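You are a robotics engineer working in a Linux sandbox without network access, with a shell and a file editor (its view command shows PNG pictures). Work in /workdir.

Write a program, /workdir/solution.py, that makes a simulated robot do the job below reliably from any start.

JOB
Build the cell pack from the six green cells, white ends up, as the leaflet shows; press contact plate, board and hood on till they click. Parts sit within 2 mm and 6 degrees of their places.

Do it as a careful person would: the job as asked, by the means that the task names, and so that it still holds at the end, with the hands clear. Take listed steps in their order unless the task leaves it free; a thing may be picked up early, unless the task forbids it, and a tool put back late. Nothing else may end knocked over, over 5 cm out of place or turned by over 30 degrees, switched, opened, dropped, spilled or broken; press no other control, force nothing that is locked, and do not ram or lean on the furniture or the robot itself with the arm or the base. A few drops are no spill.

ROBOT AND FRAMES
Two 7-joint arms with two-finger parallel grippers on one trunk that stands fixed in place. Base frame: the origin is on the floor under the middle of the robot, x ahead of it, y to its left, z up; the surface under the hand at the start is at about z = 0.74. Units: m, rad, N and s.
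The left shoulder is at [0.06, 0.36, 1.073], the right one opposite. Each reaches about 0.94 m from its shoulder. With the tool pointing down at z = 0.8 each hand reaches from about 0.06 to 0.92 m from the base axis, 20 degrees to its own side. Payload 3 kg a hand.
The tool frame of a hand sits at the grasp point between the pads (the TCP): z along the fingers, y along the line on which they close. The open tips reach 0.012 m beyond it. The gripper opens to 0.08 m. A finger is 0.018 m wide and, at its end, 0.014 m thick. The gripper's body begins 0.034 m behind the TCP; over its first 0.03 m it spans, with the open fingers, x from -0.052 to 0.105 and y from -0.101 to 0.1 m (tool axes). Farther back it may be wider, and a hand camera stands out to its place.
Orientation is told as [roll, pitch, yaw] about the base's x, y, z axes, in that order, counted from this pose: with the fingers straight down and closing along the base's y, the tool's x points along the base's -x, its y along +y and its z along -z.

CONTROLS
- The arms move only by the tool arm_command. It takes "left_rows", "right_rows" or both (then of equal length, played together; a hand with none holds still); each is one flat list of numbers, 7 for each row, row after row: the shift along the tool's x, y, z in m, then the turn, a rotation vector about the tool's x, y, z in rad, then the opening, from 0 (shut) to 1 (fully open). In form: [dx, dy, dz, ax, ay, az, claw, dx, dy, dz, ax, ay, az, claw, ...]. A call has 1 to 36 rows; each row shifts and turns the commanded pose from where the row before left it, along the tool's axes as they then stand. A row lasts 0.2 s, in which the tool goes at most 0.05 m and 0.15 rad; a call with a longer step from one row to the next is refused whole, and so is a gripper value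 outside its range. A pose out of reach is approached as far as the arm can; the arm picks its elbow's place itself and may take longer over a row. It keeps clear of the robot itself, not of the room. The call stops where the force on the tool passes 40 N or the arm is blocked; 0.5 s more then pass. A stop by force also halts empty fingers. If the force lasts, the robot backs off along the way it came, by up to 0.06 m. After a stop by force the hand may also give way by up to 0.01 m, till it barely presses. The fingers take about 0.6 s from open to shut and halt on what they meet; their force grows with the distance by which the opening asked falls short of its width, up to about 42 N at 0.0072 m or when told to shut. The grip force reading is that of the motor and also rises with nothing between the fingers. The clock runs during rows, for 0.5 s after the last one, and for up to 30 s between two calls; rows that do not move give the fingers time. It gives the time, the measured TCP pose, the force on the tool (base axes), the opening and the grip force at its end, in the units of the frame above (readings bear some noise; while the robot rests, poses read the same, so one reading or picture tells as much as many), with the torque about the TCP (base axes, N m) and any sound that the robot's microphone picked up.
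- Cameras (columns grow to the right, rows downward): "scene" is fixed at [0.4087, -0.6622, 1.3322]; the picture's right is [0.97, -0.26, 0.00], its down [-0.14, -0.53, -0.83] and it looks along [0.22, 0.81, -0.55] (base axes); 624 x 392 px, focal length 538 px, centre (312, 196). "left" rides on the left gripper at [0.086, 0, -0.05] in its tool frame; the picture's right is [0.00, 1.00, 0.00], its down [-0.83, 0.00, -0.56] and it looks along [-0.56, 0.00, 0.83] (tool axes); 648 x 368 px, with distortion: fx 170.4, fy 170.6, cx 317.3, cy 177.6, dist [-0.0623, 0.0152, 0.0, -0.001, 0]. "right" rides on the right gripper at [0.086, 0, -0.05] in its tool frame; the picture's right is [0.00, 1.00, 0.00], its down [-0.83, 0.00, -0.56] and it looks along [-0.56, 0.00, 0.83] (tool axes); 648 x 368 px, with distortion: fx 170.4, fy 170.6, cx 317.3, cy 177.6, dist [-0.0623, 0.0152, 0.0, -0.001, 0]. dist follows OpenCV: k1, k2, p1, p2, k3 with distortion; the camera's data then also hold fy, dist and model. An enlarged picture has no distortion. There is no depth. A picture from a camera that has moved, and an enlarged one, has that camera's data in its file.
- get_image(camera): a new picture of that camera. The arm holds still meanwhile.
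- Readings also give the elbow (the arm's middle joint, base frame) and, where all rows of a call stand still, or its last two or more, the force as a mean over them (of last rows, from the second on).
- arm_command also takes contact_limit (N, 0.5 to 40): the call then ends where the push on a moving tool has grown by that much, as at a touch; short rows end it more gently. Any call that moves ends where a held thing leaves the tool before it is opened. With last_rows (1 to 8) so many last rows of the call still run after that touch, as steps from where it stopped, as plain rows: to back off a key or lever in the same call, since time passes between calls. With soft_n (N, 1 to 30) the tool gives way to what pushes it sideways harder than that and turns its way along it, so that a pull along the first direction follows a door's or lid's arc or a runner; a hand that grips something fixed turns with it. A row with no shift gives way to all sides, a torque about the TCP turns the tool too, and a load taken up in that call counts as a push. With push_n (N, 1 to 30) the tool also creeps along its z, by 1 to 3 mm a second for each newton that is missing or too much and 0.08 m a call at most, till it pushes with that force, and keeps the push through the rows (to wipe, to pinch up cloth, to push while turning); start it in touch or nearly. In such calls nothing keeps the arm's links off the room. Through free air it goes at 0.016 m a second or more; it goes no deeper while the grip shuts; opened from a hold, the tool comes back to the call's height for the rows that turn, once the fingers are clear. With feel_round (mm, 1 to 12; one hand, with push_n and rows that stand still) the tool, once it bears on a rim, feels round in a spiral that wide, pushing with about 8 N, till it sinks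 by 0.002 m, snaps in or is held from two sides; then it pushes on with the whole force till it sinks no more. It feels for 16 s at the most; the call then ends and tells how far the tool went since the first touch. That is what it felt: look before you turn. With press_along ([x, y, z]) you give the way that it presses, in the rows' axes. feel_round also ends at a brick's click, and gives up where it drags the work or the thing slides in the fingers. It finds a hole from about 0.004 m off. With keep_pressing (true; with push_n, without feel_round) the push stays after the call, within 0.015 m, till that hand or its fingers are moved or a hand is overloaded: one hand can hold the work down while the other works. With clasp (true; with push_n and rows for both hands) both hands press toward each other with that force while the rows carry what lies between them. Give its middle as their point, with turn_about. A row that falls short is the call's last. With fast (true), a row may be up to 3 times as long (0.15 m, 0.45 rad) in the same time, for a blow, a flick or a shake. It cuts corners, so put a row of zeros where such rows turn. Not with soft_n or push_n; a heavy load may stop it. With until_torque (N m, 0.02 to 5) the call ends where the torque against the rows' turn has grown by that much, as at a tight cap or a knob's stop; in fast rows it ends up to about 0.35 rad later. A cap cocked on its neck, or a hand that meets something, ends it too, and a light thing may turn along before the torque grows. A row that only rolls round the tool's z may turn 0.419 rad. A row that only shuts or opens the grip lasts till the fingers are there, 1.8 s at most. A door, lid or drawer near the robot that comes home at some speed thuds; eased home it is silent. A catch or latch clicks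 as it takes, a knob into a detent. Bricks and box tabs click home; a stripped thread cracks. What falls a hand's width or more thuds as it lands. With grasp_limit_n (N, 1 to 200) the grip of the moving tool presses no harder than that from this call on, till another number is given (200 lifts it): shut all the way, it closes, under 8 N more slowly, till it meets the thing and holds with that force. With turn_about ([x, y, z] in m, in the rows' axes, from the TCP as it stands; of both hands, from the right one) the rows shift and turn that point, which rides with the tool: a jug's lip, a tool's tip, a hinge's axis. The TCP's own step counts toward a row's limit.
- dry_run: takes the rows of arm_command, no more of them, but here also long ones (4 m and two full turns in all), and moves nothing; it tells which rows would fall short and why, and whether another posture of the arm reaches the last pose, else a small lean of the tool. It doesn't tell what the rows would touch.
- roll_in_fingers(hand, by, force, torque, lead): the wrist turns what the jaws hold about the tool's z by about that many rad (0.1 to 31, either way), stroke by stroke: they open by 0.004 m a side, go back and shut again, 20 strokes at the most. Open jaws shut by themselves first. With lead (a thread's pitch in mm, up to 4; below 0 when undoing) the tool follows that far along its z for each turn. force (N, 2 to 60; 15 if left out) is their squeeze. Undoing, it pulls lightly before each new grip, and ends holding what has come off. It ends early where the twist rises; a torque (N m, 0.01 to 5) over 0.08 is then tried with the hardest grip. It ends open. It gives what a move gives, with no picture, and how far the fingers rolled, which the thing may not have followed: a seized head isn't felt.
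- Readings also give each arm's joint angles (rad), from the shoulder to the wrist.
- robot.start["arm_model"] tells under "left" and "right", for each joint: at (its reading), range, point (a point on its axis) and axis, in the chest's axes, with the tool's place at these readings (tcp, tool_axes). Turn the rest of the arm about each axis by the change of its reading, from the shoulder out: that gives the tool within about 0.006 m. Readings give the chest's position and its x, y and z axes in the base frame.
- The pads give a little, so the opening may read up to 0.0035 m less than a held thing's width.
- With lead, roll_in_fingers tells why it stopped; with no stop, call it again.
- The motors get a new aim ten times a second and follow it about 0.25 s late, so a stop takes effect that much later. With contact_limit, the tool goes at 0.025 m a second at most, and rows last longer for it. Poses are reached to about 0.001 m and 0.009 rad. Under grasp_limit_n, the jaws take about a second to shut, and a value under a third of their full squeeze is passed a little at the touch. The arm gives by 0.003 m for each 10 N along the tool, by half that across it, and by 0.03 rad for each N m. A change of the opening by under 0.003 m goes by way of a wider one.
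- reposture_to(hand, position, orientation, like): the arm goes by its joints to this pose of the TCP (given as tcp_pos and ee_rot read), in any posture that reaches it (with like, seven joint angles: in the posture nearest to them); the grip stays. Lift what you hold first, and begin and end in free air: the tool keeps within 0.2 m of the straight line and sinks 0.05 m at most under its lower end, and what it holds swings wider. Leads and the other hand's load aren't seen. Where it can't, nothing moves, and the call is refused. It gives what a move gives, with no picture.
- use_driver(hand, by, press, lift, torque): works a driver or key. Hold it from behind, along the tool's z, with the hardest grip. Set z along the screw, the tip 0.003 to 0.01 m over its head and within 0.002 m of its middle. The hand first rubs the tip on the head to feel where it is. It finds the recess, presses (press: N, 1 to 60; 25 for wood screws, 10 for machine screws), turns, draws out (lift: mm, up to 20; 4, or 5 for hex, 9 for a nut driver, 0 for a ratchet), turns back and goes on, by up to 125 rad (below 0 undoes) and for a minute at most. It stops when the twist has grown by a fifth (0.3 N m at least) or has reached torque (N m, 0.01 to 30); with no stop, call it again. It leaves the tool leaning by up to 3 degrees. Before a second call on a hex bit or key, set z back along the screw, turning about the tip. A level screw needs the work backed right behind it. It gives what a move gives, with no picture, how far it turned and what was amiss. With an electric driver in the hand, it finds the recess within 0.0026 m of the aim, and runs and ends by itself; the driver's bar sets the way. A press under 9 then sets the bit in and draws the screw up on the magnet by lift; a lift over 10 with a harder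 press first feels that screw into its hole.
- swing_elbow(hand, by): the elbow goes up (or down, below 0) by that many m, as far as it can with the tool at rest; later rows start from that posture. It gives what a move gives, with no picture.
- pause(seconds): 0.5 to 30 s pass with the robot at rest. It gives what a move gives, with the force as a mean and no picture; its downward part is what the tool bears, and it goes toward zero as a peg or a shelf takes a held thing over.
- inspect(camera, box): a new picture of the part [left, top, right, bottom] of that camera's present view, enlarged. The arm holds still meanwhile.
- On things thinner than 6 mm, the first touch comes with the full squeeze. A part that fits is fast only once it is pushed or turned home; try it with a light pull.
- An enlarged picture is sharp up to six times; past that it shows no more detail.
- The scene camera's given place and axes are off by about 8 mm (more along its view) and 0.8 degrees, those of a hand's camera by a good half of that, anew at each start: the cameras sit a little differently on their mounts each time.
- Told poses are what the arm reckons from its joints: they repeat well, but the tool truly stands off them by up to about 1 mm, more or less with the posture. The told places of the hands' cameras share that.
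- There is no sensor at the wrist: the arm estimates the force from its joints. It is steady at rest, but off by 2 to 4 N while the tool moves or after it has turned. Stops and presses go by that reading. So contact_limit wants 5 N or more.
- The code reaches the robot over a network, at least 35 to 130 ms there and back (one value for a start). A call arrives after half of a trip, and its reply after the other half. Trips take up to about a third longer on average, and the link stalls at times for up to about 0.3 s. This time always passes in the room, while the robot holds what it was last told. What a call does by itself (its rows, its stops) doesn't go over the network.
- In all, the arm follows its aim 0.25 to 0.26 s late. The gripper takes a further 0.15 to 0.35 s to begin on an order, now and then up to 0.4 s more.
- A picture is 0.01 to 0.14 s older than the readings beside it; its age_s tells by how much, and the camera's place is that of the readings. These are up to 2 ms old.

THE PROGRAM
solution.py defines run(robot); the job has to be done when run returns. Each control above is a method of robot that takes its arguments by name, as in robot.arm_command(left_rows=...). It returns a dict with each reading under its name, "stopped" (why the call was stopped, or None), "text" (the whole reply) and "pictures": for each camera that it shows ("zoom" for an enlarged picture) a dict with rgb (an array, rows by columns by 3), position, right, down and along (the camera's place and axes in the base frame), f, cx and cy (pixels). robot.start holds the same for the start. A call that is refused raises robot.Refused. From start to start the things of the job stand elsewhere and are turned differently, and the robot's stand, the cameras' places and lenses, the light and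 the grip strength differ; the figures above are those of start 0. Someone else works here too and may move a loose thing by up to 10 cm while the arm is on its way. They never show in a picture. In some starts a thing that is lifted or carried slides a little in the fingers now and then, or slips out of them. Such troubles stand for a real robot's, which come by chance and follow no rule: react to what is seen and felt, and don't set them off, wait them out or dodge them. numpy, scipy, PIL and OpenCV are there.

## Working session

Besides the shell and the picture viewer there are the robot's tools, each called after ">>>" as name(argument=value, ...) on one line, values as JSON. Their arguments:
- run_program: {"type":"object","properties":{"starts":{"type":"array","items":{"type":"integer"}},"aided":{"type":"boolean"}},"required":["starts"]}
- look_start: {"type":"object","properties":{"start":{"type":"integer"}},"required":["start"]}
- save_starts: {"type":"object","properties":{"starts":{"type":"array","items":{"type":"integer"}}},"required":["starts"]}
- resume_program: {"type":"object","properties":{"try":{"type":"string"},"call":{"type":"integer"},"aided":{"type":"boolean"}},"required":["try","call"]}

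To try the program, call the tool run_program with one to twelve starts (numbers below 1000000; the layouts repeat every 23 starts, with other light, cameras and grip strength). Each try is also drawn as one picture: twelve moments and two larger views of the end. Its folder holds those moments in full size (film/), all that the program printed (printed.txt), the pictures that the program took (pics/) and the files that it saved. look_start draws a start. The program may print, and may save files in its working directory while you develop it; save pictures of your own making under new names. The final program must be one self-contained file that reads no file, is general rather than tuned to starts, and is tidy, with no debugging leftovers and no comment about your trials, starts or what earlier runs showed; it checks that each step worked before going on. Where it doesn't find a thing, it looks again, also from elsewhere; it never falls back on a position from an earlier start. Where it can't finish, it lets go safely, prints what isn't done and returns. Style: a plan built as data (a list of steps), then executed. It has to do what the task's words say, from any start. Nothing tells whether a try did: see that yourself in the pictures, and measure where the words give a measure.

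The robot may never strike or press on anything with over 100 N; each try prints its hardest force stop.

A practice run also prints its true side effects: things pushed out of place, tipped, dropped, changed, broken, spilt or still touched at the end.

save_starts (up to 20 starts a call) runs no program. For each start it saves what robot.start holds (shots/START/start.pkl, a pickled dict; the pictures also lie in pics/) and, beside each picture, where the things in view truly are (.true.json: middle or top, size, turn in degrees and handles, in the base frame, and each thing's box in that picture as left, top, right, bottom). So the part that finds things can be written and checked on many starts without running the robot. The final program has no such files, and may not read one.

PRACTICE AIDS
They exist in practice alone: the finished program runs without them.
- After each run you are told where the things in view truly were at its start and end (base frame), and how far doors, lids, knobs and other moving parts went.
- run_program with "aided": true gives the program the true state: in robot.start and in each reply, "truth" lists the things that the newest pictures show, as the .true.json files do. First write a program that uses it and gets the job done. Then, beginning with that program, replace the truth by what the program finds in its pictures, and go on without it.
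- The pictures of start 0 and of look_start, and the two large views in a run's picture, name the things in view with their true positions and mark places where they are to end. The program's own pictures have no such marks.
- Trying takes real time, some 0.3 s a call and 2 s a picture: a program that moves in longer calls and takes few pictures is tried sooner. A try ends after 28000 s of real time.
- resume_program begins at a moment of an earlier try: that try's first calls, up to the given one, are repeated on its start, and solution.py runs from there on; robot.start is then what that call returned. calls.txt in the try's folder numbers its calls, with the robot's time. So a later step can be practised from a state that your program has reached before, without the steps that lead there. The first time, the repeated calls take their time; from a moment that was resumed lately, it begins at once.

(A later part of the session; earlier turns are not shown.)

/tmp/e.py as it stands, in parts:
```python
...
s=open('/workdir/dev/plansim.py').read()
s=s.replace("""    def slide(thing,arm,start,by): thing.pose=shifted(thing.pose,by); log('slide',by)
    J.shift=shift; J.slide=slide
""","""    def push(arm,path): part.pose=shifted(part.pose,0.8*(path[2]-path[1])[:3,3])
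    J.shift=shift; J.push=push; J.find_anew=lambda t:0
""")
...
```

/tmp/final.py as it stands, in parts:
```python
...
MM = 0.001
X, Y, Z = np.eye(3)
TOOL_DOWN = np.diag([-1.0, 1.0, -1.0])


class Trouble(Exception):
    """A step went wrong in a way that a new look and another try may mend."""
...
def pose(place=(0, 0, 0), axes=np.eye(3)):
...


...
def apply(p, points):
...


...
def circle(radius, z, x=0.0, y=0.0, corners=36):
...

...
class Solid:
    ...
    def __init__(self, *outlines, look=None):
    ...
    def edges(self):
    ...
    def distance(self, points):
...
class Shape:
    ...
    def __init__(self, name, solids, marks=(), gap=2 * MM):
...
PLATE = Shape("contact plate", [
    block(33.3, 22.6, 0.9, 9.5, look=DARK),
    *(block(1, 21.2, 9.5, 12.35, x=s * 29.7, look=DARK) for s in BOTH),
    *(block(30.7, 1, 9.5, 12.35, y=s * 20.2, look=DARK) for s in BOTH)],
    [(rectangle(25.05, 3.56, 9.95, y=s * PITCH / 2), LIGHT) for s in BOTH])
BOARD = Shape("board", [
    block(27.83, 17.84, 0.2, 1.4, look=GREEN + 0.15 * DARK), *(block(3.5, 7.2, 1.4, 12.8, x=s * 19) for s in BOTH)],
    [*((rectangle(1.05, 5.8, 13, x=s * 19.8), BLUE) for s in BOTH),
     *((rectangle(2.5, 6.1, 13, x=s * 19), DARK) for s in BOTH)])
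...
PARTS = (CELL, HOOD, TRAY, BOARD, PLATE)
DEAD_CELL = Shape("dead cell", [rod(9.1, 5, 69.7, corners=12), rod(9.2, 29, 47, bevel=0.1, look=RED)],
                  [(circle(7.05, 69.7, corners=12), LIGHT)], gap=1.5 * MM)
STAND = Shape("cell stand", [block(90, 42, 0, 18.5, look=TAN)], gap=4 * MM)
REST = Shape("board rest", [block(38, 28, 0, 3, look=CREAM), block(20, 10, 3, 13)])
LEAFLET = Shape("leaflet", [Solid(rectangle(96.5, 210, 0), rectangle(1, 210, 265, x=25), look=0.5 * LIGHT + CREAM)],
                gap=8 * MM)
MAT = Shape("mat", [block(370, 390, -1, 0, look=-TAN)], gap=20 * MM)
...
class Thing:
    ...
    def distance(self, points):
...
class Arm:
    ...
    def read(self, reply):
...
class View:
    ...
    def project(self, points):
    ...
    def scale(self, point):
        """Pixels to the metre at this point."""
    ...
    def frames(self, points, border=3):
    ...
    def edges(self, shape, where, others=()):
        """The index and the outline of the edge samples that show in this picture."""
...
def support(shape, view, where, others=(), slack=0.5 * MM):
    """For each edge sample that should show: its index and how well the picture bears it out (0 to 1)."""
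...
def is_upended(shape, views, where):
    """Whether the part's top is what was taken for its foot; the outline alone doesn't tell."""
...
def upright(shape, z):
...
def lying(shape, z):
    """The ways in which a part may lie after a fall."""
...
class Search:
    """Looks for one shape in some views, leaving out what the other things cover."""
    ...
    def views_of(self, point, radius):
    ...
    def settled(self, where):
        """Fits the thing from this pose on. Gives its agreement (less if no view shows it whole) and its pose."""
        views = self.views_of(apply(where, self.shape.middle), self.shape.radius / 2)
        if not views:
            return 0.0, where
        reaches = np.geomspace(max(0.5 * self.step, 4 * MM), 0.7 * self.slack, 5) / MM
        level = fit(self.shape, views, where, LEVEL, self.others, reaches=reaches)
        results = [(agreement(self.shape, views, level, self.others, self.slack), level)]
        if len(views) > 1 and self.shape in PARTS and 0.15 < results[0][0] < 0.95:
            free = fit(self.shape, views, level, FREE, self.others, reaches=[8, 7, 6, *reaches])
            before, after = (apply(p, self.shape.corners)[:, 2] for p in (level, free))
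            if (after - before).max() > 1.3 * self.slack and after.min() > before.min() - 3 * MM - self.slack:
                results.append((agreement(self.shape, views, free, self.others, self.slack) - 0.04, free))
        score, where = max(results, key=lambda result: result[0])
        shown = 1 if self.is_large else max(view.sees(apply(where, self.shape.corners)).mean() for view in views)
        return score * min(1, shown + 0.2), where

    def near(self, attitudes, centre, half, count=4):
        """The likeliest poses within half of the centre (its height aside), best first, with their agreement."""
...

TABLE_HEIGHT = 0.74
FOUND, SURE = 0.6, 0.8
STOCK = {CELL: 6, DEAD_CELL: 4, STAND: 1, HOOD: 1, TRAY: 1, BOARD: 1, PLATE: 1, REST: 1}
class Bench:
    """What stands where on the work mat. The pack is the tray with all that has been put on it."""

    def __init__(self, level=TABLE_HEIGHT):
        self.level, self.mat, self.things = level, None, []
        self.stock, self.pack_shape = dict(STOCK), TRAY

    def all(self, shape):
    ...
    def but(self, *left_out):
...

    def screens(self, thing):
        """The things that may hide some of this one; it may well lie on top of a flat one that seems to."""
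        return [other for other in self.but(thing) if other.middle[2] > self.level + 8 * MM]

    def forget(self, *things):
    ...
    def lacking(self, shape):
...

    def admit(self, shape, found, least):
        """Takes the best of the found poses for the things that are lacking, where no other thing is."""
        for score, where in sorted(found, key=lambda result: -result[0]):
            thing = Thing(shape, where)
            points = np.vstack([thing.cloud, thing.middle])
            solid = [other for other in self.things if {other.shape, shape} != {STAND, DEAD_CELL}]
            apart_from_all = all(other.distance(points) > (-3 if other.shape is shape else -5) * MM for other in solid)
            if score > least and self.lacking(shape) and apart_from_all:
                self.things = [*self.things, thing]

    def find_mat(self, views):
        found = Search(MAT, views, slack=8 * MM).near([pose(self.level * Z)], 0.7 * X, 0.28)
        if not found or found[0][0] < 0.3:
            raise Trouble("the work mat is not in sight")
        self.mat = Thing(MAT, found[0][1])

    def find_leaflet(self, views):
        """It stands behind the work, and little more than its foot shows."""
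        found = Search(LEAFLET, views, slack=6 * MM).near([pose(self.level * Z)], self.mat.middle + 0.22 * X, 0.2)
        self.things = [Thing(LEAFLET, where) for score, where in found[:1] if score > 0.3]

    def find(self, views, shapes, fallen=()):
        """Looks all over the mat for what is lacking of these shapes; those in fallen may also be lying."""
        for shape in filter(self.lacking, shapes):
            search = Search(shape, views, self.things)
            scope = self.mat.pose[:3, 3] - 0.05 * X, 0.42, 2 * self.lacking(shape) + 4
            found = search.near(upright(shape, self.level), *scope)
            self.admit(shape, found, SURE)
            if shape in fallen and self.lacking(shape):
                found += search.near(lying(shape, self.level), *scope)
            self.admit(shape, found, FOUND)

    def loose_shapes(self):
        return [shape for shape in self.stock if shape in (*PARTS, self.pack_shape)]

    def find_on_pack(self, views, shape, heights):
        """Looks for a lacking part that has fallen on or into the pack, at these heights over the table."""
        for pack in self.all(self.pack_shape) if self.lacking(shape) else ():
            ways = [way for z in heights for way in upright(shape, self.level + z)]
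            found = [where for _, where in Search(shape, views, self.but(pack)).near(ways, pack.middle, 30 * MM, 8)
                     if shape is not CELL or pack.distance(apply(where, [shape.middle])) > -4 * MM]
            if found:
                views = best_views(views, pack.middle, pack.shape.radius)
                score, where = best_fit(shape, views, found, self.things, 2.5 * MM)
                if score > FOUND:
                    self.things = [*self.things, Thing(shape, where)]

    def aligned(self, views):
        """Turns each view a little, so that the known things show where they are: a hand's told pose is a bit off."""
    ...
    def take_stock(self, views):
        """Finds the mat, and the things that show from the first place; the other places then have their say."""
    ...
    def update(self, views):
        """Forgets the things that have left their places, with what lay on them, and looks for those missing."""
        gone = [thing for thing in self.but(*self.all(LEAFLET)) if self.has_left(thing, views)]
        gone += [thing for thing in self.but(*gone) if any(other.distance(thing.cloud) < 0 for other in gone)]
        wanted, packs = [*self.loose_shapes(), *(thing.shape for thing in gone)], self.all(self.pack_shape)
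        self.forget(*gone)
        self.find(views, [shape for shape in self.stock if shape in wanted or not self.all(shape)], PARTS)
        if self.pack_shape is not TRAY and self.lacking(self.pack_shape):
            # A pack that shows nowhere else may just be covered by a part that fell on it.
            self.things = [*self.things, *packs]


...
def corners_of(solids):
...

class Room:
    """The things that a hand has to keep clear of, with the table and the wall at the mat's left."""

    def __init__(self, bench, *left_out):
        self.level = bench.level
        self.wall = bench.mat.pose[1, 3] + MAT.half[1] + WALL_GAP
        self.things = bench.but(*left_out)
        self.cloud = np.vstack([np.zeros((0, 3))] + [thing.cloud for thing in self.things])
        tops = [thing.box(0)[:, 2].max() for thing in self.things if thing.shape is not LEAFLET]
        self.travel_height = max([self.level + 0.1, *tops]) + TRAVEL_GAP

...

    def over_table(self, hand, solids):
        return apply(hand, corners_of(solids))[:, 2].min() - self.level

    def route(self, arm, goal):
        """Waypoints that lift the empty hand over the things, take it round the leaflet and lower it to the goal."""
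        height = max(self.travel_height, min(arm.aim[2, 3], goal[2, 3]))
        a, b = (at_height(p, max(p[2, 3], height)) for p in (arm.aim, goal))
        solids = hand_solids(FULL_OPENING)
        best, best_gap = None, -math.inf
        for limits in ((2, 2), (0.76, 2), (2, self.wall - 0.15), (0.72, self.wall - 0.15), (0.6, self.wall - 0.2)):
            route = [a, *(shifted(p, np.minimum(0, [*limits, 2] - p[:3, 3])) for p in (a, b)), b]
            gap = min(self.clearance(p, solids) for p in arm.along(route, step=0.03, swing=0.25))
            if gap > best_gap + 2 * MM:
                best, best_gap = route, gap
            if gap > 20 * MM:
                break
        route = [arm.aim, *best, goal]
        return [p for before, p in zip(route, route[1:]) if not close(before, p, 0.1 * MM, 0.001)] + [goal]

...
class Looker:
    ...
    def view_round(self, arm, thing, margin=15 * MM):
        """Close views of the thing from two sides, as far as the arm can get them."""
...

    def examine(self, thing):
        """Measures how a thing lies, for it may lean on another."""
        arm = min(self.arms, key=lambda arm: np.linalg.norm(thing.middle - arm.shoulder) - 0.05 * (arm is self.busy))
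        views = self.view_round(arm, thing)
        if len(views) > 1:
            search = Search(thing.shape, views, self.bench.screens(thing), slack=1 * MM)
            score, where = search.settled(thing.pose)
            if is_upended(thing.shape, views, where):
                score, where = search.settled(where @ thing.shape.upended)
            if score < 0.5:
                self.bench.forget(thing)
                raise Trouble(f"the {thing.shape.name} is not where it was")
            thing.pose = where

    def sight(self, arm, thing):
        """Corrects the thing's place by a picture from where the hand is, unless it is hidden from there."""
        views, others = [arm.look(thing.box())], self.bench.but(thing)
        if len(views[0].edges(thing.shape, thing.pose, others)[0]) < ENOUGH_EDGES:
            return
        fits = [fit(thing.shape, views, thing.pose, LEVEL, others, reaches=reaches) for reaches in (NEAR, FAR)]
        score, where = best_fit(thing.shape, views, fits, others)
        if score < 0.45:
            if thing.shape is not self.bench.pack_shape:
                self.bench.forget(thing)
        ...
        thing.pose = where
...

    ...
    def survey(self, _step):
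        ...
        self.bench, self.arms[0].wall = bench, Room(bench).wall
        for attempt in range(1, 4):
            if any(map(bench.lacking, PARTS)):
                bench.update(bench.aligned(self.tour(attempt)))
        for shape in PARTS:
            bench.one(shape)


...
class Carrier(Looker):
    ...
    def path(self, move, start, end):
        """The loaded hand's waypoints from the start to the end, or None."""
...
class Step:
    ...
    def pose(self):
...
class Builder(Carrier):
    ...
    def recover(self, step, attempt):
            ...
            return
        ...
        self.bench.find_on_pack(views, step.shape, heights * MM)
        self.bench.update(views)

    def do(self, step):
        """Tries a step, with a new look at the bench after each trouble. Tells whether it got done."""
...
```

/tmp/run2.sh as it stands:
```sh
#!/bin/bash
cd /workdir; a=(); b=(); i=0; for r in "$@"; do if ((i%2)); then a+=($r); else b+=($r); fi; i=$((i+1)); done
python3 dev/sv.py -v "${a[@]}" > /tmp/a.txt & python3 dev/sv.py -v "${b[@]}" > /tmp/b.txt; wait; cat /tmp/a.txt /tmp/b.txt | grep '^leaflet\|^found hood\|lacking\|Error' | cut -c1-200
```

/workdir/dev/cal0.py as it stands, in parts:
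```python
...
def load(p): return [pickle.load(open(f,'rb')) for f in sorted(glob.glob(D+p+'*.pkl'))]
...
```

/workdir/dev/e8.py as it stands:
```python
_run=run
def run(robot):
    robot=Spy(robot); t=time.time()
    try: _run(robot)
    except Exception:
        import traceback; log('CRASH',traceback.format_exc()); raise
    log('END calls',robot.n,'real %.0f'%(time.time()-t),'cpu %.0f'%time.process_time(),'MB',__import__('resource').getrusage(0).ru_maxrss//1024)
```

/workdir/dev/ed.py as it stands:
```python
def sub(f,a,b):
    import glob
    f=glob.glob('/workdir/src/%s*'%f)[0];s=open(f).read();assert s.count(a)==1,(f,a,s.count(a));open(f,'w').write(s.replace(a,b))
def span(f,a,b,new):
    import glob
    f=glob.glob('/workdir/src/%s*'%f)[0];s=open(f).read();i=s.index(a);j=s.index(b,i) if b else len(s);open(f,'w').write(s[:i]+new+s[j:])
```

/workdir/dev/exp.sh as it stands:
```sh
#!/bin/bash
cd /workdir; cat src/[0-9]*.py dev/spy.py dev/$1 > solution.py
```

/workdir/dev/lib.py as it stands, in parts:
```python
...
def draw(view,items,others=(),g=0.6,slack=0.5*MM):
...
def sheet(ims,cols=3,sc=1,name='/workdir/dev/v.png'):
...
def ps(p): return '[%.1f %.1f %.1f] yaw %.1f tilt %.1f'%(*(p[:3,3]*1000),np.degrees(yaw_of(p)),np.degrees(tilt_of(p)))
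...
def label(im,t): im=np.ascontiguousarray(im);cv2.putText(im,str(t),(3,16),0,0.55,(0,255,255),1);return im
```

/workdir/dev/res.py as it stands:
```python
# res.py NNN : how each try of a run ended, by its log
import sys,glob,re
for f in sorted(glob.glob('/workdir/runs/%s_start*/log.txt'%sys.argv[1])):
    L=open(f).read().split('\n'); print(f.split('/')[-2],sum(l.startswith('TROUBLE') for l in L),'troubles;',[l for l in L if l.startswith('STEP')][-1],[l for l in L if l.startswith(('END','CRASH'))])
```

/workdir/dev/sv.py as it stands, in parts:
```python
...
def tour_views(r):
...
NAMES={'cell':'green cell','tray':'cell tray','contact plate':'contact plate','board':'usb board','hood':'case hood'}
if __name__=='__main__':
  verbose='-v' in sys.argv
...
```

```bash
cd /workdir && python3 dev/res.py 029 | cut -c1-60; grep -h 'leant\|thud\|crack\|CRASH' runs/029_*/log.txt | cut -c1-260 | head; grep '^REL' runs/029_start86/log.txt; grep -H '^found board \[\|^examine board\|^TROUBLE\|^gone' runs/029_start80/log.txt runs/026_start57/log.txt runs/0*_start34/log.txt runs/0*_start11/log.txt| cut -c6-170; cat runs/029_start80/printed.txt | head; python3 - <<'E'
exec(open('/workdir/dev/sv.py').read().split("if __name__")[0])
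views=tour_views('29_80'); p=np.array([0.781,-0.129,0.754]); ims=[]
for v in views:
    if v.frames(p):
        c=v.project(p).astype(int); r=int(0.07*v.scale(p)); im=draw(v,[])[::-1,::-1]; im=cv2.copyMakeBorder(im,r,r,r,r,0)[c[1]:c[1]+2*r,c[0]:c[0]+2*r]
        ims.append(label(cv2.resize(im,(240,240),interpolation=cv2.INTER_CUBIC)[::-1,::-1],v.n))
sheet(ims,4)
E
```

```text
029_start79 0 troubles; STEP press the hood on 0 ['END calls
029_start80 3 troubles; STEP press the hood on 0 ['END calls
029_start81 2 troubles; STEP press the hood on 0 ['END calls
029_start82 1 troubles; STEP press the hood on 0 ['END calls
029_start83 3 troubles; STEP press the hood on 0 ['END calls
029_start84 0 troubles; STEP press the hood on 0 ['END calls
029_start85 0 troubles; STEP press the hood on 0 ['END calls
029_start86 1 troubles; STEP press the hood on 0 ['END calls
REL cell [0.8 0.7 -0.7] yaw 0.1 tilt 0.8 0.97 False
REL cell [-0.1 0.5 -0.1] yaw 0.0 tilt 0.3 0.98 False
REL cell [-0.2 -0.2 -0.1] yaw 0.7 tilt 0.1 0.98 False
REL cell [0.0 0.5 -0.1] yaw 0.0 tilt 0.3 0.94 False
REL cell [-0.3 0.9 -0.0] yaw 0.3 tilt 1.0 0.97 False
REL cell [0.2 0.4 0.0] yaw -0.1 tilt 0.3 0.99 False
REL contact plate [-0.2 0.0 -0.6] yaw 0.0 tilt 0.4 0.98 False
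REL board [-0.1 0.6 -0.0] yaw 0.2 tilt 0.6 0.97 False
REL hood [-0.3 -0.1 -0.0] yaw -0.5 tilt 0.1 0.98 True
029_start80/log.txt:TROUBLE no board is in sight 
029_start80/log.txt:found board [779.7 -130.1 747.8] yaw -179.3 tilt 15.3 0.72
029_start80/log.txt:TROUBLE a cell nearby seems to have moved 
029_start80/log.txt:TROUBLE the contact plate is not where it was 
029_start80/log.txt:examine board [779.7 -130.1 747.8] yaw -179.3 tilt 15.3 -> [779.4 -129.7 747.8] yaw -179.5 tilt 15.3 1.0
029_start80/log.txt:examine board [627.1 -61.4 739.8] yaw 180.0 tilt 0.0 -> [627.6 -61.5 739.8] yaw 179.8 tilt 0.0 1.0
026_start57/log.txt:found board [778.5 -128.6 747.2] yaw -179.0 tilt 15.8 0.68
026_start57/log.txt:TROUBLE a board nearby seems to have moved
026_start57/log.txt:examine board [778.5 -128.6 747.2] yaw -179.0 tilt 15.8 -> [780.5 -129.1 747.2] yaw -179.7 tilt 15.8 0.99
026_start57/log.txt:examine board [626.4 -58.7 739.8] yaw 180.0 tilt 0.0 -> [626.2 -59.4 739.8] yaw 179.3 tilt 0.0 1.0
019_start34/log.txt:found board [779.1 -129.9 747.3] yaw 0.8 tilt 15.4 0.66
019_start34/log.txt:TROUBLE the left hand stopped: the held thing left the tool
019_start34/log.txt:examine board [779.1 -129.9 747.3] yaw 0.8 tilt 15.4 -> [780.2 -129.6 747.3] yaw 0.1 tilt 15.4 0.98
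019_start34/log.txt:examine board [626.8 -61.1 740.0] yaw 0.0 tilt 0.0 -> [629.0 -61.5 740.0] yaw -0.1 tilt 0.0 0.46
019_start34/log.txt:TROUBLE the board is not where it was
019_start34/log.txt:found board [614.1 -61.7 740.0] yaw 0.2 tilt 0.0 0.98
019_start34/log.txt:examine board [614.1 -61.7 740.0] yaw 0.2 tilt 0.0 -> [614.4 -61.4 740.0] yaw -0.1 tilt 0.0 0.99
019_start34/log.txt:TROUBLE the right hand stopped: the arm fell short
019_start34/log.txt:TROUBLE the right hand stopped: the force on the tool passed its limit at 42 N (the readings are from after the stop)
019_start34/log.txt:TROUBLE the right hand stopped: the force on the tool passed its limit at 44 N (the readings are from after the stop)
019_start34/log.txt:TROUBLE the right hand stopped: the force on the tool passed its limit at 41 N (the readings are from after the stop)
019_start34/log.txt:TROUBLE the hood has slipped
019_start34/log.txt:gone pack [429.0 -40.9 740.2] yaw -90.7 tilt 0.0
019_start34/log.txt:TROUBLE there is no free way for the hood
019_start34/log.txt:TROUBLE there is no free way for the hood
020_start34/log.txt:found board [780.0 -128.7 747.0] yaw -178.7 tilt 15.1 0.69
020_start34/log.txt:TROUBLE the left hand stopped: the held thing left the tool
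020_start34/log.txt:TROUBLE the right hand stopped: the held thing left the tool
020_start34/log.txt:TROUBLE the contact plate is not where it was
020_start34/log.txt:examine board [780.0 -128.7 747.0] yaw -178.7 tilt 15.1 -> [780.8 -129.2 747.0] yaw -179.7 tilt 15.1 0.98
020_start34/log.txt:TROUBLE the right hand stopped: the held thing left the tool
020_start34/log.txt:found board [750.3 -110.3 752.1] yaw 2.9 tilt 1.1 0.73
020_start34/log.txt:examine board [750.3 -110.3 752.1] yaw 2.9 tilt 1.1 -> [750.1 -111.2 752.1] yaw 2.9 tilt 1.1 0.96
018_start11/log.txt:found board [792.9 -130.5 740.0] yaw 8.5 tilt 0.0 0.62
018_start11/log.txt:gone cell [546.4 47.3 740.0] yaw 0.0 tilt 0.0
018_start11/log.txt:gone cell [665.8 33.5 740.0] yaw 0.0 tilt 0.0
018_start11/log.txt:gone cell [737.0 18.1 740.0] yaw 0.0 tilt 0.0
018_start11/log.txt:gone cell [782.2 326.2 740.0] yaw 0.0 tilt 0.0
018_start11/log.txt:gone cell [553.8 245.6 740.0] yaw 0.0 tilt 0.0
018_start11/log.txt:gone cell [781.5 111.1 740.0] yaw 0.0 tilt 0.0
018_start11/log.txt:gone cell stand [708.7 251.0 740.0] yaw 90.1 tilt 0.0
018_start11/log.txt:gone hood [641.8 -228.7 740.0] yaw 12.8 tilt 0.0
018_start11/log.txt:gone tray [484.3 146.6 740.0] yaw 41.9 tilt 0.0
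018_start11/log.txt:gone board [779.9 -128.1 745.4] yaw 0.9 tilt 15.2
018_start11/log.txt:gone contact plate [642.1 -46.4 740.0] yaw 72.8 tilt 0.0
018_start11/log.txt:gone board rest [751.9 -107.5 740.0] yaw 89.8 tilt 0.0
018_start11/log.txt:found board [780.0 -127.9 745.3] yaw 1.1 tilt 15.2 0.68
018_start11/log.txt:examine board [780.0 -127.9 745.3] yaw 1.1 tilt 15.2 -> [779.3 -128.5 747.5] yaw 0.4 tilt 15.6 0.96
018_start11/log.txt:TROUBLE a board nearby seems to have moved
018_start11/log.txt:examine board [779.3 -128.5 747.5] yaw 0.4 tilt 15.6 -> [779.3 -128.7 747.5] yaw 0.4 tilt 15.6 1.0
018_start11/log.txt:examine board [779.3 -128.7 747.5] yaw 0.4 tilt 15.6 -> [779.4 -129.2 747.5] yaw 0.2 tilt 15.6 1.0
018_start11/log.txt:examine board [779.4 -129.2 747.5] yaw 0.2 tilt 15.6 -> [779.2 -128.9 747.5] yaw 0.3 tilt 15.6 1.0
018_start11/log.txt:examine board [779.2 -128.9 747.5] yaw 0.3 tilt 15.6 -> [779.4 -128.8 747.5] yaw 0.4 tilt 15.6 1.0
018_start11/log.txt:examine board [779.4 -128.8 747.5] yaw 0.4 tilt 15.6 -> [779.5 -128.7 747.5] yaw 0.3 tilt 15.6 1.0
018_start11/log.txt:TROUBLE the board can't be taken up upright
018_start11/log.txt:examine board [779.5 -128.7 747.5] yaw 0.3 tilt 15.6 -> [779.4 -128.6 747.5] yaw 0.3 tilt 15.6 1.0
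018_start11/log.txt:TROUBLE no hand can get at the board
018_start11/log.txt:examine board [779.4 -128.6 747.5] yaw 0.3 tilt 15.6 -> [779.3 -128.6 747.5] yaw 0.3 tilt 15.6 1.0
018_start11/log.txt:TROUBLE no hand can get at the board
018_start11/log.txt:examine board [779.3 -128.6 747.5] yaw 0.3 tilt 15.6 -> [779.3 -128.9 747.5] yaw 0.4 tilt 15.6 1.0
018_start11/log.txt:TROUBLE no hand can get at the board
018_start11/log.txt:examine board [779.3 -128.9 747.5] yaw 0.4 tilt 15.6 -> [779.2 -128.7 747.5] yaw 0.3 tilt 15.6 1.0
018_start11/log.txt:TROUBLE no hand can get at the board
018_start11/log.txt:examine board [779.2 -128.7 747.5] yaw 0.3 tilt 15.6 -> [779.3 -128.8 747.5] yaw 0.3 tilt 15.6 1.0
018_start11/log.txt:TROUBLE no hand can get at the board
find the parts: no board is in sight
stand the tray where both hands reach it: a cell nearby seems to have moved
press the contact plate on: the contact plate is not where it was
The cell pack is built.
```

View /workdir/dev/v.png

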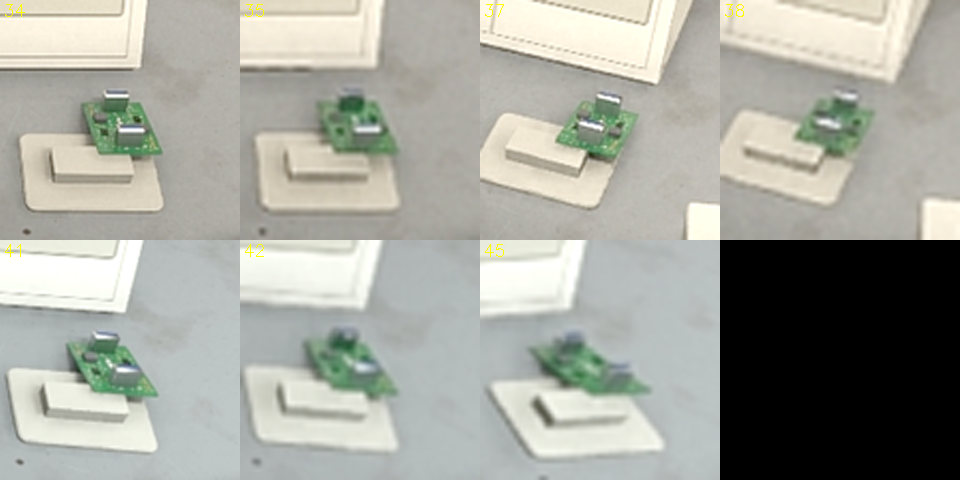

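```bash
cd /workdir && cat > /tmp/bd.py <<'E'
exec(open('/workdir/dev/sv.py').read().split("if __name__")[0])
log=lambda *a:None
for r in sys.argv[1:]:
    views=tour_views(r); b=Bench(); b.take_stock(views); b.aligned(views); had=bool(b.all(BOARD)); b.forget(*b.all(BOARD))
    for name,o in (('all',b.things),('screens',b.screens(None))):
        S=Search(BOARD,views,o); f=S.near(upright(BOARD,.74),b.mat.pose[:3,3]-0.05*X,0.42,6)
        w=f[0][1]; idx,bo=map(np.concatenate,zip(*(support(BOARD,v,w,o,2.5*MM) for v in S.views_of(apply(w,BOARD.middle),.017))))
        print(r,had,name,[(round(float(s),2),ps(w)) for s,w in f[:2]],'outline %.2f marks %.2f'%(bo[~BOARD.is_mark[idx]].mean(),bo[BOARD.is_mark[idx]].mean()),BOARD.is_mark[idx].mean().round(2),flush=True)
E
(python3 /tmp/bd.py 29_80 28_76 29_83 27_65 > /tmp/a.txt 2>&1 & python3 /tmp/bd.py 26_57 28_77 26_60 23_53 > /tmp/b.txt 2>&1; wait); cat /tmp/a.txt /tmp/b.txt
```

```text
29_80 False all [(0.48, '[778.5 -128.2 740.0] yaw 177.8 tilt 0.0'), (0.47, '[779.0 -130.2 740.0] yaw 2.7 tilt 0.0')] outline 0.86 marks 0.28 0.57
29_80 False screens [(0.62, '[779.8 -129.3 747.1] yaw 0.6 tilt 15.2'), (0.33, '[774.3 -136.6 740.0] yaw 17.9 tilt 0.0')] outline 0.85 marks 0.49 0.44
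28_76 True all [(0.46, '[719.1 -43.8 740.0] yaw 81.5 tilt 0.0'), (0.44, '[714.6 -24.5 740.0] yaw 44.6 tilt 0.0')] outline 0.64 marks 0.38 0.6
28_76 True screens [(0.52, '[719.0 -23.4 742.6] yaw 78.3 tilt 7.7'), (0.44, '[717.7 -43.0 740.0] yaw 75.7 tilt 0.0')] outline 0.61 marks 0.52 0.43
29_83 False all [(0.68, '[552.7 184.9 748.7] yaw 65.5 tilt 14.6'), (0.23, '[575.2 212.4 740.0] yaw 155.9 tilt 0.0')] outline 0.57 marks 0.87 0.41
29_83 False screens [(0.68, '[552.7 184.9 748.7] yaw 65.5 tilt 14.6'), (0.38, '[584.0 204.6 740.0] yaw 13.4 tilt 0.0')] outline 0.57 marks 0.87 0.41
27_65 False all [(0.57, '[786.1 -192.0 740.0] yaw 85.9 tilt 0.0'), (0.36, '[786.6 -184.6 740.0] yaw 86.3 tilt 0.0')] outline 0.66 marks 0.50 0.43
27_65 False screens [(0.57, '[786.1 -192.0 740.0] yaw 85.9 tilt 0.0'), (0.36, '[786.6 -184.6 740.0] yaw 86.3 tilt 0.0')] outline 0.66 marks 0.50 0.43
26_57 False all [(0.41, '[777.9 -129.4 740.0] yaw 3.2 tilt 0.0'), (0.36, '[773.2 -135.9 740.0] yaw 18.3 tilt 0.0')] outline 0.76 marks 0.22 0.56
26_57 False screens [(0.54, '[778.8 -128.7 746.9] yaw 0.9 tilt 15.9'), (0.32, '[773.2 -135.8 740.0] yaw 18.7 tilt 0.0')] outline 0.81 marks 0.38 0.44
28_77 True all [(0.8, '[740.4 -79.8 740.0] yaw 92.7 tilt 0.0'), (0.79, '[739.0 -79.8 741.8] yaw 89.4 tilt 4.5')] outline 0.93 marks 0.71 0.5
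28_77 True screens [(0.82, '[740.6 -79.9 740.0] yaw 93.4 tilt 0.0'), (0.8, '[739.0 -79.8 741.8] yaw 89.6 tilt 4.7')] outline 0.94 marks 0.72 0.42
26_60 False all [(0.69, '[552.5 185.3 748.8] yaw 65.2 tilt 15.2'), (0.35, '[567.2 217.8 740.0] yaw 65.1 tilt 0.0')] outline 0.56 marks 0.88 0.42
26_60 False screens [(0.69, '[552.5 185.3 748.8] yaw 65.2 tilt 15.2'), (0.26, '[569.6 215.6 740.0] yaw 73.0 tilt 0.0')] outline 0.56 marks 0.88 0.42
23_53 True all [(0.56, '[714.2 -23.3 743.8] yaw 63.9 tilt 12.4'), (0.53, '[715.3 -23.7 744.4] yaw 73.8 tilt 18.6')] outline 0.53 marks 0.63 0.6
23_53 True screens [(0.8, '[709.7 -29.1 753.0] yaw 75.1 tilt 1.0'), (0.54, '[718.6 -22.7 743.1] yaw 79.1 tilt 8.1')] outline 0.90 marks 0.79 0.41
```

```bash
cd /workdir && cat > /tmp/bd2.py <<'E'
exec(open('/workdir/dev/sv.py').read().split("if __name__")[0])
log=lambda *a:None
import os
def prep(r):
    f='/tmp/prep_%s.pkl'%r; views=tour_views(r)
    if not os.path.exists(f):
        b=Bench(); b.take_stock(views); b.aligned(views); b.forget(*b.all(BOARD))
        pickle.dump(([v.camera for v in views],b.mat.pose,[(t.shape.name,t.pose) for t in b.things]),open(f,'wb'))
    cams,mat,th=pickle.load(open(f,'rb')); b=Bench(); b.mat=Thing(MAT,mat); N={s.name:s for s in (*STOCK,LEAFLET)}
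    b.things=[Thing(N[n],p) for n,p in th]
    for v,c in zip(views,cams): v.camera=c
    return b,views
if __name__=='__main__':
  ims=[]
  for r in sys.argv[1:]:
    b,views=prep(r); o=b.screens(None)
    S=Search(BOARD,views,o); f=S.near(upright(BOARD,.74),b.mat.pose[:3,3]-0.05*X,0.42,3); w=f[0][1]; p=apply(w,BOARD.middle)
    for v in (S.views_of(p,.017)*2)[:4]:
        c=v.project(p); k=240/(0.09*v.scale(p)); M=np.array([[k,0,120-k*c[0]],[0,k,120-k*c[1]]])
        im=cv2.warpAffine(np.ascontiguousarray(draw(v,[])[::-1,::-1]),M,(240,240),flags=cv2.INTER_CUBIC)
        idx,pts,px,n=v.edges(BOARD,w,o); _,s=support(BOARD,v,w,o,2.5*MM)
        for q,ok in zip(px,s): cv2.circle(im,tuple(int(x) for x in (q-c)*k+120),1,(0,255,255) if ok>0.8 else (255,0,255) if ok>0.2 else (0,0,255),-1)
        ims.append(label(im[::-1,::-1],r+':%d'%v.n))
  sheet(ims,4)
E
python3 /tmp/bd2.py 29_83 27_65 28_76
```

```text
(no output)
```

View /workdir/dev/v.png

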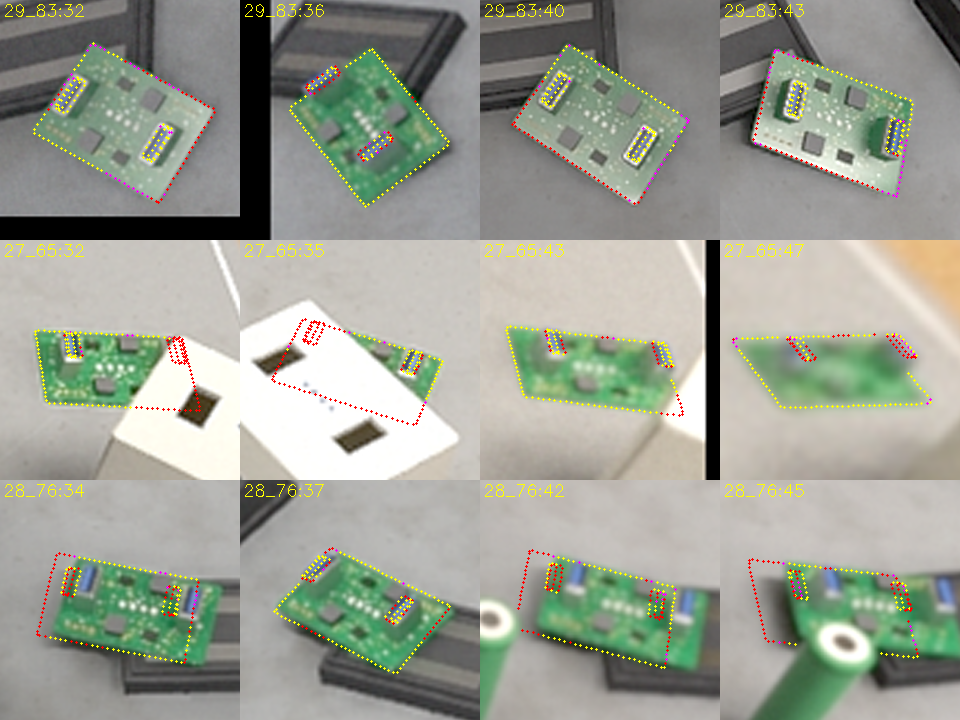

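```bash
cd /workdir && cp /tmp/final.py /workdir/dev/final_028.py && rm -rf /tmp/src_before && cp -r src /tmp/src_before && python3 - <<'E'
exec(open('/workdir/dev/ed.py').read())
import re,glob
# the table's height is a constant
sub('10','TOOL_DOWN = np.diag([-1.0, 1.0, -1.0])\n','TOOL_DOWN = np.diag([-1.0, 1.0, -1.0])\nTABLE_TOP = 0.74\n')
sub('40','TABLE_HEIGHT = 0.74\nFOUND, SURE = 0.6, 0.8','FAINT, FOUND, SURE = 0.38, 0.6, 0.8')
sub('40','''    def __init__(self, level=TABLE_HEIGHT):
        self.level, self.mat, self.things = level, None, []
''','''    def __init__(self):
        self.mat, self.things, self.candidates = None, [], {}
''')
sub('50','        self.level = bench.level\n','')
for f in glob.glob('/workdir/src/*.py'):
    s=open(f).read(); open(f,'w').write(re.sub(r'\b(self\.bench|self|room)\.level\b','TABLE_TOP',s))
sub('40','if (after - before).max() > 1.3 * self.slack and after.min() > before.min() - 3 * MM - self.slack:','if np.abs(after - before).max() > 1.3 * self.slack and after.min() > TABLE_TOP - 1.3 * self.slack:')
sub('40','''    def screens(self, thing):
        """The things that may hide some of this one; it may well lie on top of a flat one that seems to."""
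        return [other for other in self.but(thing) if''','''    def screens(self, *left_out):
        """The things that may hide some of a part; it may well lie on top of a flat one that seems to."""
        return [other for other in self.but(*left_out) if''')
span('40','    def admit(self','    def find_mat','''    def has_room_for(self, thing):
        points = np.vstack([thing.cloud, thing.middle])
        return all(other.distance(points) > (-3 if other.shape is thing.shape else -5) * MM
                   for other in self.things if {other.shape, thing.shape} != {STAND, DEAD_CELL})

    def likeliest(self, shape, least):
        """The last search's candidates that agree so well and lie clear of the known things, while any is lacking."""
        for score, where in sorted(self.candidates.get(shape, ()), key=lambda result: -result[0]):
            if score > least and self.lacking(shape) and self.has_room_for(Thing(shape, where)):
                log('found' if least>FAINT else 'faint',shape.name,ps(where),round(score,2))
                yield Thing(shape, where)

    def admit(self, things):
        for thing in things:
            self.things = [*self.things, thing]

''')
span('40','    def find(self, views','    def loose_shapes','''    def find(self, views, shapes, fallen=()):
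        """Looks all over the mat for what is lacking of these shapes; those in fallen may lie any way."""
        for shape in shapes:
            search = Search(shape, views, self.screens() if shape is BOARD else self.things)
            ways, self.candidates[shape] = [upright(shape, TABLE_TOP)], []
            if shape in fallen and shape in (BOARD, PLATE):
                ways.append(upright(shape, TABLE_TOP + REST.height))
            if shape in fallen:
                ways.append(lying(shape, TABLE_TOP))
            while ways and self.lacking(shape):
                count = 2 * self.lacking(shape) + 4
                self.candidates[shape] += search.near(ways.pop(0), self.mat.middle - 0.05 * X, 0.42, count)
                self.admit(self.likeliest(shape, SURE))
            self.admit(self.likeliest(shape, FOUND))

''')
sub('40','        for shape in shapes:\n            search = Search(shape, views, self.screens()','        for shape in filter(self.lacking, shapes):\n            search = Search(shape, views, self.screens()')
sub('40','self.things = [*self.things, Thing(shape, where)]','self.admit([Thing(shape, where)])')
sub('40','self.things = [*self.things, *packs]','self.admit(packs)')
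sub('40','self.things = [Thing(LEAFLET, where) for score, where in found[:1] if score > 0.3]','self.admit(Thing(LEAFLET, where) for score, where in found[:1] if score > FAINT)')
span('60','    def examine(self','    def sight(self','''    def close_fit(self, thing):
        """Measures from close by how a thing lies, for it may lean on another.

        Gives how well it agrees, or None if it can't be seen from two sides."""
        arm = min(self.arms, key=lambda arm: np.linalg.norm(thing.middle - arm.shoulder) - 0.05 * (arm is self.busy))
        views = self.view_round(arm, thing)
        if len(views) < 2:
            return None
        search = Search(thing.shape, views, self.bench.screens(thing), slack=1 * MM)
        log('examine',thing.shape.name,ps(thing.pose))
        score, thing.pose = search.settled(thing.pose)
        if is_upended(thing.shape, views, thing.pose):
            score, thing.pose = search.settled(thing.pose @ thing.shape.upended)
        log('examined',ps(thing.pose),round(score,2))
        return score

    def examine(self, thing):
        score = self.close_fit(thing)
        if score is not None and score < 0.5:
            self.bench.forget(thing)
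            raise Trouble(f"the {thing.shape.name} is not where it was")

    def look_closer(self, shape):
        """Goes up to the places where a lacking part showed only faintly."""
        for thing in itertools.islice(self.bench.likeliest(shape, FAINT), 2):
            if (self.close_fit(thing) or 0) > 0.7 and self.bench.has_room_for(thing):
                self.bench.admit([thing])

''')
sub('60','''        for attempt in range(1, 4):
            if any''','''        for attempt in range(1, 4):
            for shape in PARTS:
                self.look_closer(shape)
            if any''')
sub('80','''        self.bench.update(views)
''','''        self.bench.update(views)
        self.look_closer(step.shape)
''')
E
sed -i 's/f=S.near(upright(BOARD,.74)/f=S.near(upright(BOARD,.74)/' /tmp/bd.py; python3 dev/final.py /tmp/final.py; sed -i "s/^leaflet\\\\|^found hood/^found board \\\\[\\\\|tilt [1-9]/; s/'^leaflet\\\\|^found hood/'^found board \\\\[\\\\|tilt [1-9]/" /tmp/run2.sh; /tmp/run2.sh 29_80 28_76 29_83 27_65 26_57 28_77 26_60 23_53 20_34 23_54 29_79 29_81
```

```text
1940 lines
unused ['run']
write-only set()
unused local over_table {'self'}
found board [720.5 -31.4 740.0] yaw 74.1 tilt 0.0 0.86
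28_76 [34] mat [0.73 0.08] leaflet-mat [ 0.3  -0.01] lacking [('dead cell', 2)] bad [] 9s
found board [786.1 -192.0 740.0] yaw 85.9 tilt 0.0 0.78
27_65 [32] mat [0.73 0.13] leaflet-mat [ 0.3  -0.02] lacking [('dead cell', 2)] bad [] 36s
found board [741.1 -80.7 740.0] yaw 93.1 tilt 0.0 0.88
28_77 [34] mat [0.68 0.08] leaflet-mat [ 0.3  -0.02] lacking [('dead cell', 2)] bad [] 8s
found board [719.4 -29.4 740.0] yaw 74.7 tilt 0.0 0.84
23_53 [34] mat [0.73 0.08] leaflet-mat [ 0.3  -0.01] lacking [('dead cell', 2)] bad [] 9s
found board [741.8 -81.0 740.0] yaw 92.8 tilt 0.0 0.9
23_54 [36] mat [0.68 0.08] leaflet-mat [ 0.3  -0.02] lacking [('dead cell', 2)] bad [] 8s
found board [614.8 -110.7 740.0] yaw 135.8 tilt 0.0 0.82
29_81 [34] mat [0.65 0.13] leaflet-mat [ 0.29 -0.02] lacking [('dead cell', 2)] bad [] 8s
found board [779.8 -129.3 747.1] yaw 0.6 tilt 15.2 0.62
29_80 [34] mat [0.65 0.08] leaflet-mat [ 0.29 -0.02] lacking [('dead cell', 2)] bad [] 32s
found board [552.7 184.9 748.7] yaw 65.5 tilt 14.6 0.68
29_83 [32] mat [0.65 0.13] leaflet-mat [ 0.27 -0.1 ] lacking [('dead cell', 2)] bad [] 29s
26_57 [46] mat [0.65 0.08] leaflet-mat [ 0.29 -0.02] lacking [('dead cell', 2), ('board', 1)] bad [('tray', '[460.9 195.0 740.0] yaw 42.9 tilt 0.0', np.float64(0.054))] 31s
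found board [552.5 185.3 748.8] yaw 65.2 tilt 15.2 0.69
26_60 [50] mat [0.65 0.13] leaflet-mat [ 0.27 -0.1 ] lacking [('dead cell', 2)] bad [] 26s
found board [780.1 -128.8 746.9] yaw 1.3 tilt 15.3 0.6
20_34 [34] mat [0.65 0.08] leaflet-mat [ 0.28 -0.02] lacking [('dead cell', 2)] bad [] 26s
found board [669.9 19.9 740.0] yaw 15.7 tilt 0.0 0.91
29_79 [36] mat [0.65 0.13] leaflet-mat [ 0.29 -0.02] lacking [('dead cell', 2)] bad [] 8s
```

```bash
cd /workdir && python3 - <<'E'
exec(open('/workdir/dev/ed.py').read())
import re,glob
span('50','    def over_table(self','    def route','')
sub('50','''class Room:''','''def over_table(hand, solids):
    return apply(hand, corners_of(solids))[:, 2].min() - TABLE_TOP


class Room:''')
for f in glob.glob('/workdir/src/*.py'):
    s=open(f).read(); open(f,'w').write(re.sub(r'(Room\(self\.bench\)|self|room)\.over_table\b','over_table',s))
sub('50','''"""The things that a hand has to keep clear of, with the table and the wall at the mat's left."""''','''"""The things that a hand has to keep clear of, and the wall at the mat's left."""''')
E
grep -n 'over_table\|\.level' src/*.py | cut -c1-150; python3 dev/final.py /tmp/final.py; timeout 100 python3 dev/plansim.py way 4; bash dev/exp.sh e8.py; rm -rf runs/01[6-9]_* runs/02[12]_*
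```

```text
src/50_room.py:14:def over_table(hand, solids):
src/50_room.py:56:        lowest = hand[2, 3] - over_table(hand, solids) + CARRY_GAP
src/70_carry.py:76:            if tool_tilt(end) < MOST_TILT and over_table(end, solids) > 0 and arm.reaches(end):
src/70_carry.py:104:                raised = max(0.0, 1.5 * MM - over_table(hand, solids))
src/70_carry.py:208:        leeway = np.clip(over_table(hand, HAND_BODY), -6 * MM, 6 * MM)
src/70_carry.py:227:        height = arm.aim[2, 3] - over_table(arm.aim, move.solids())
src/70_carry.py:331:                        and over_table(start, HAND_BODY) > 3 * MM and arm.can_follow(path, arm.posture(path[0]))):
1941 lines
unused ['run']
write-only set()
way {1: 2, 2: 2} 3.2 s each
```

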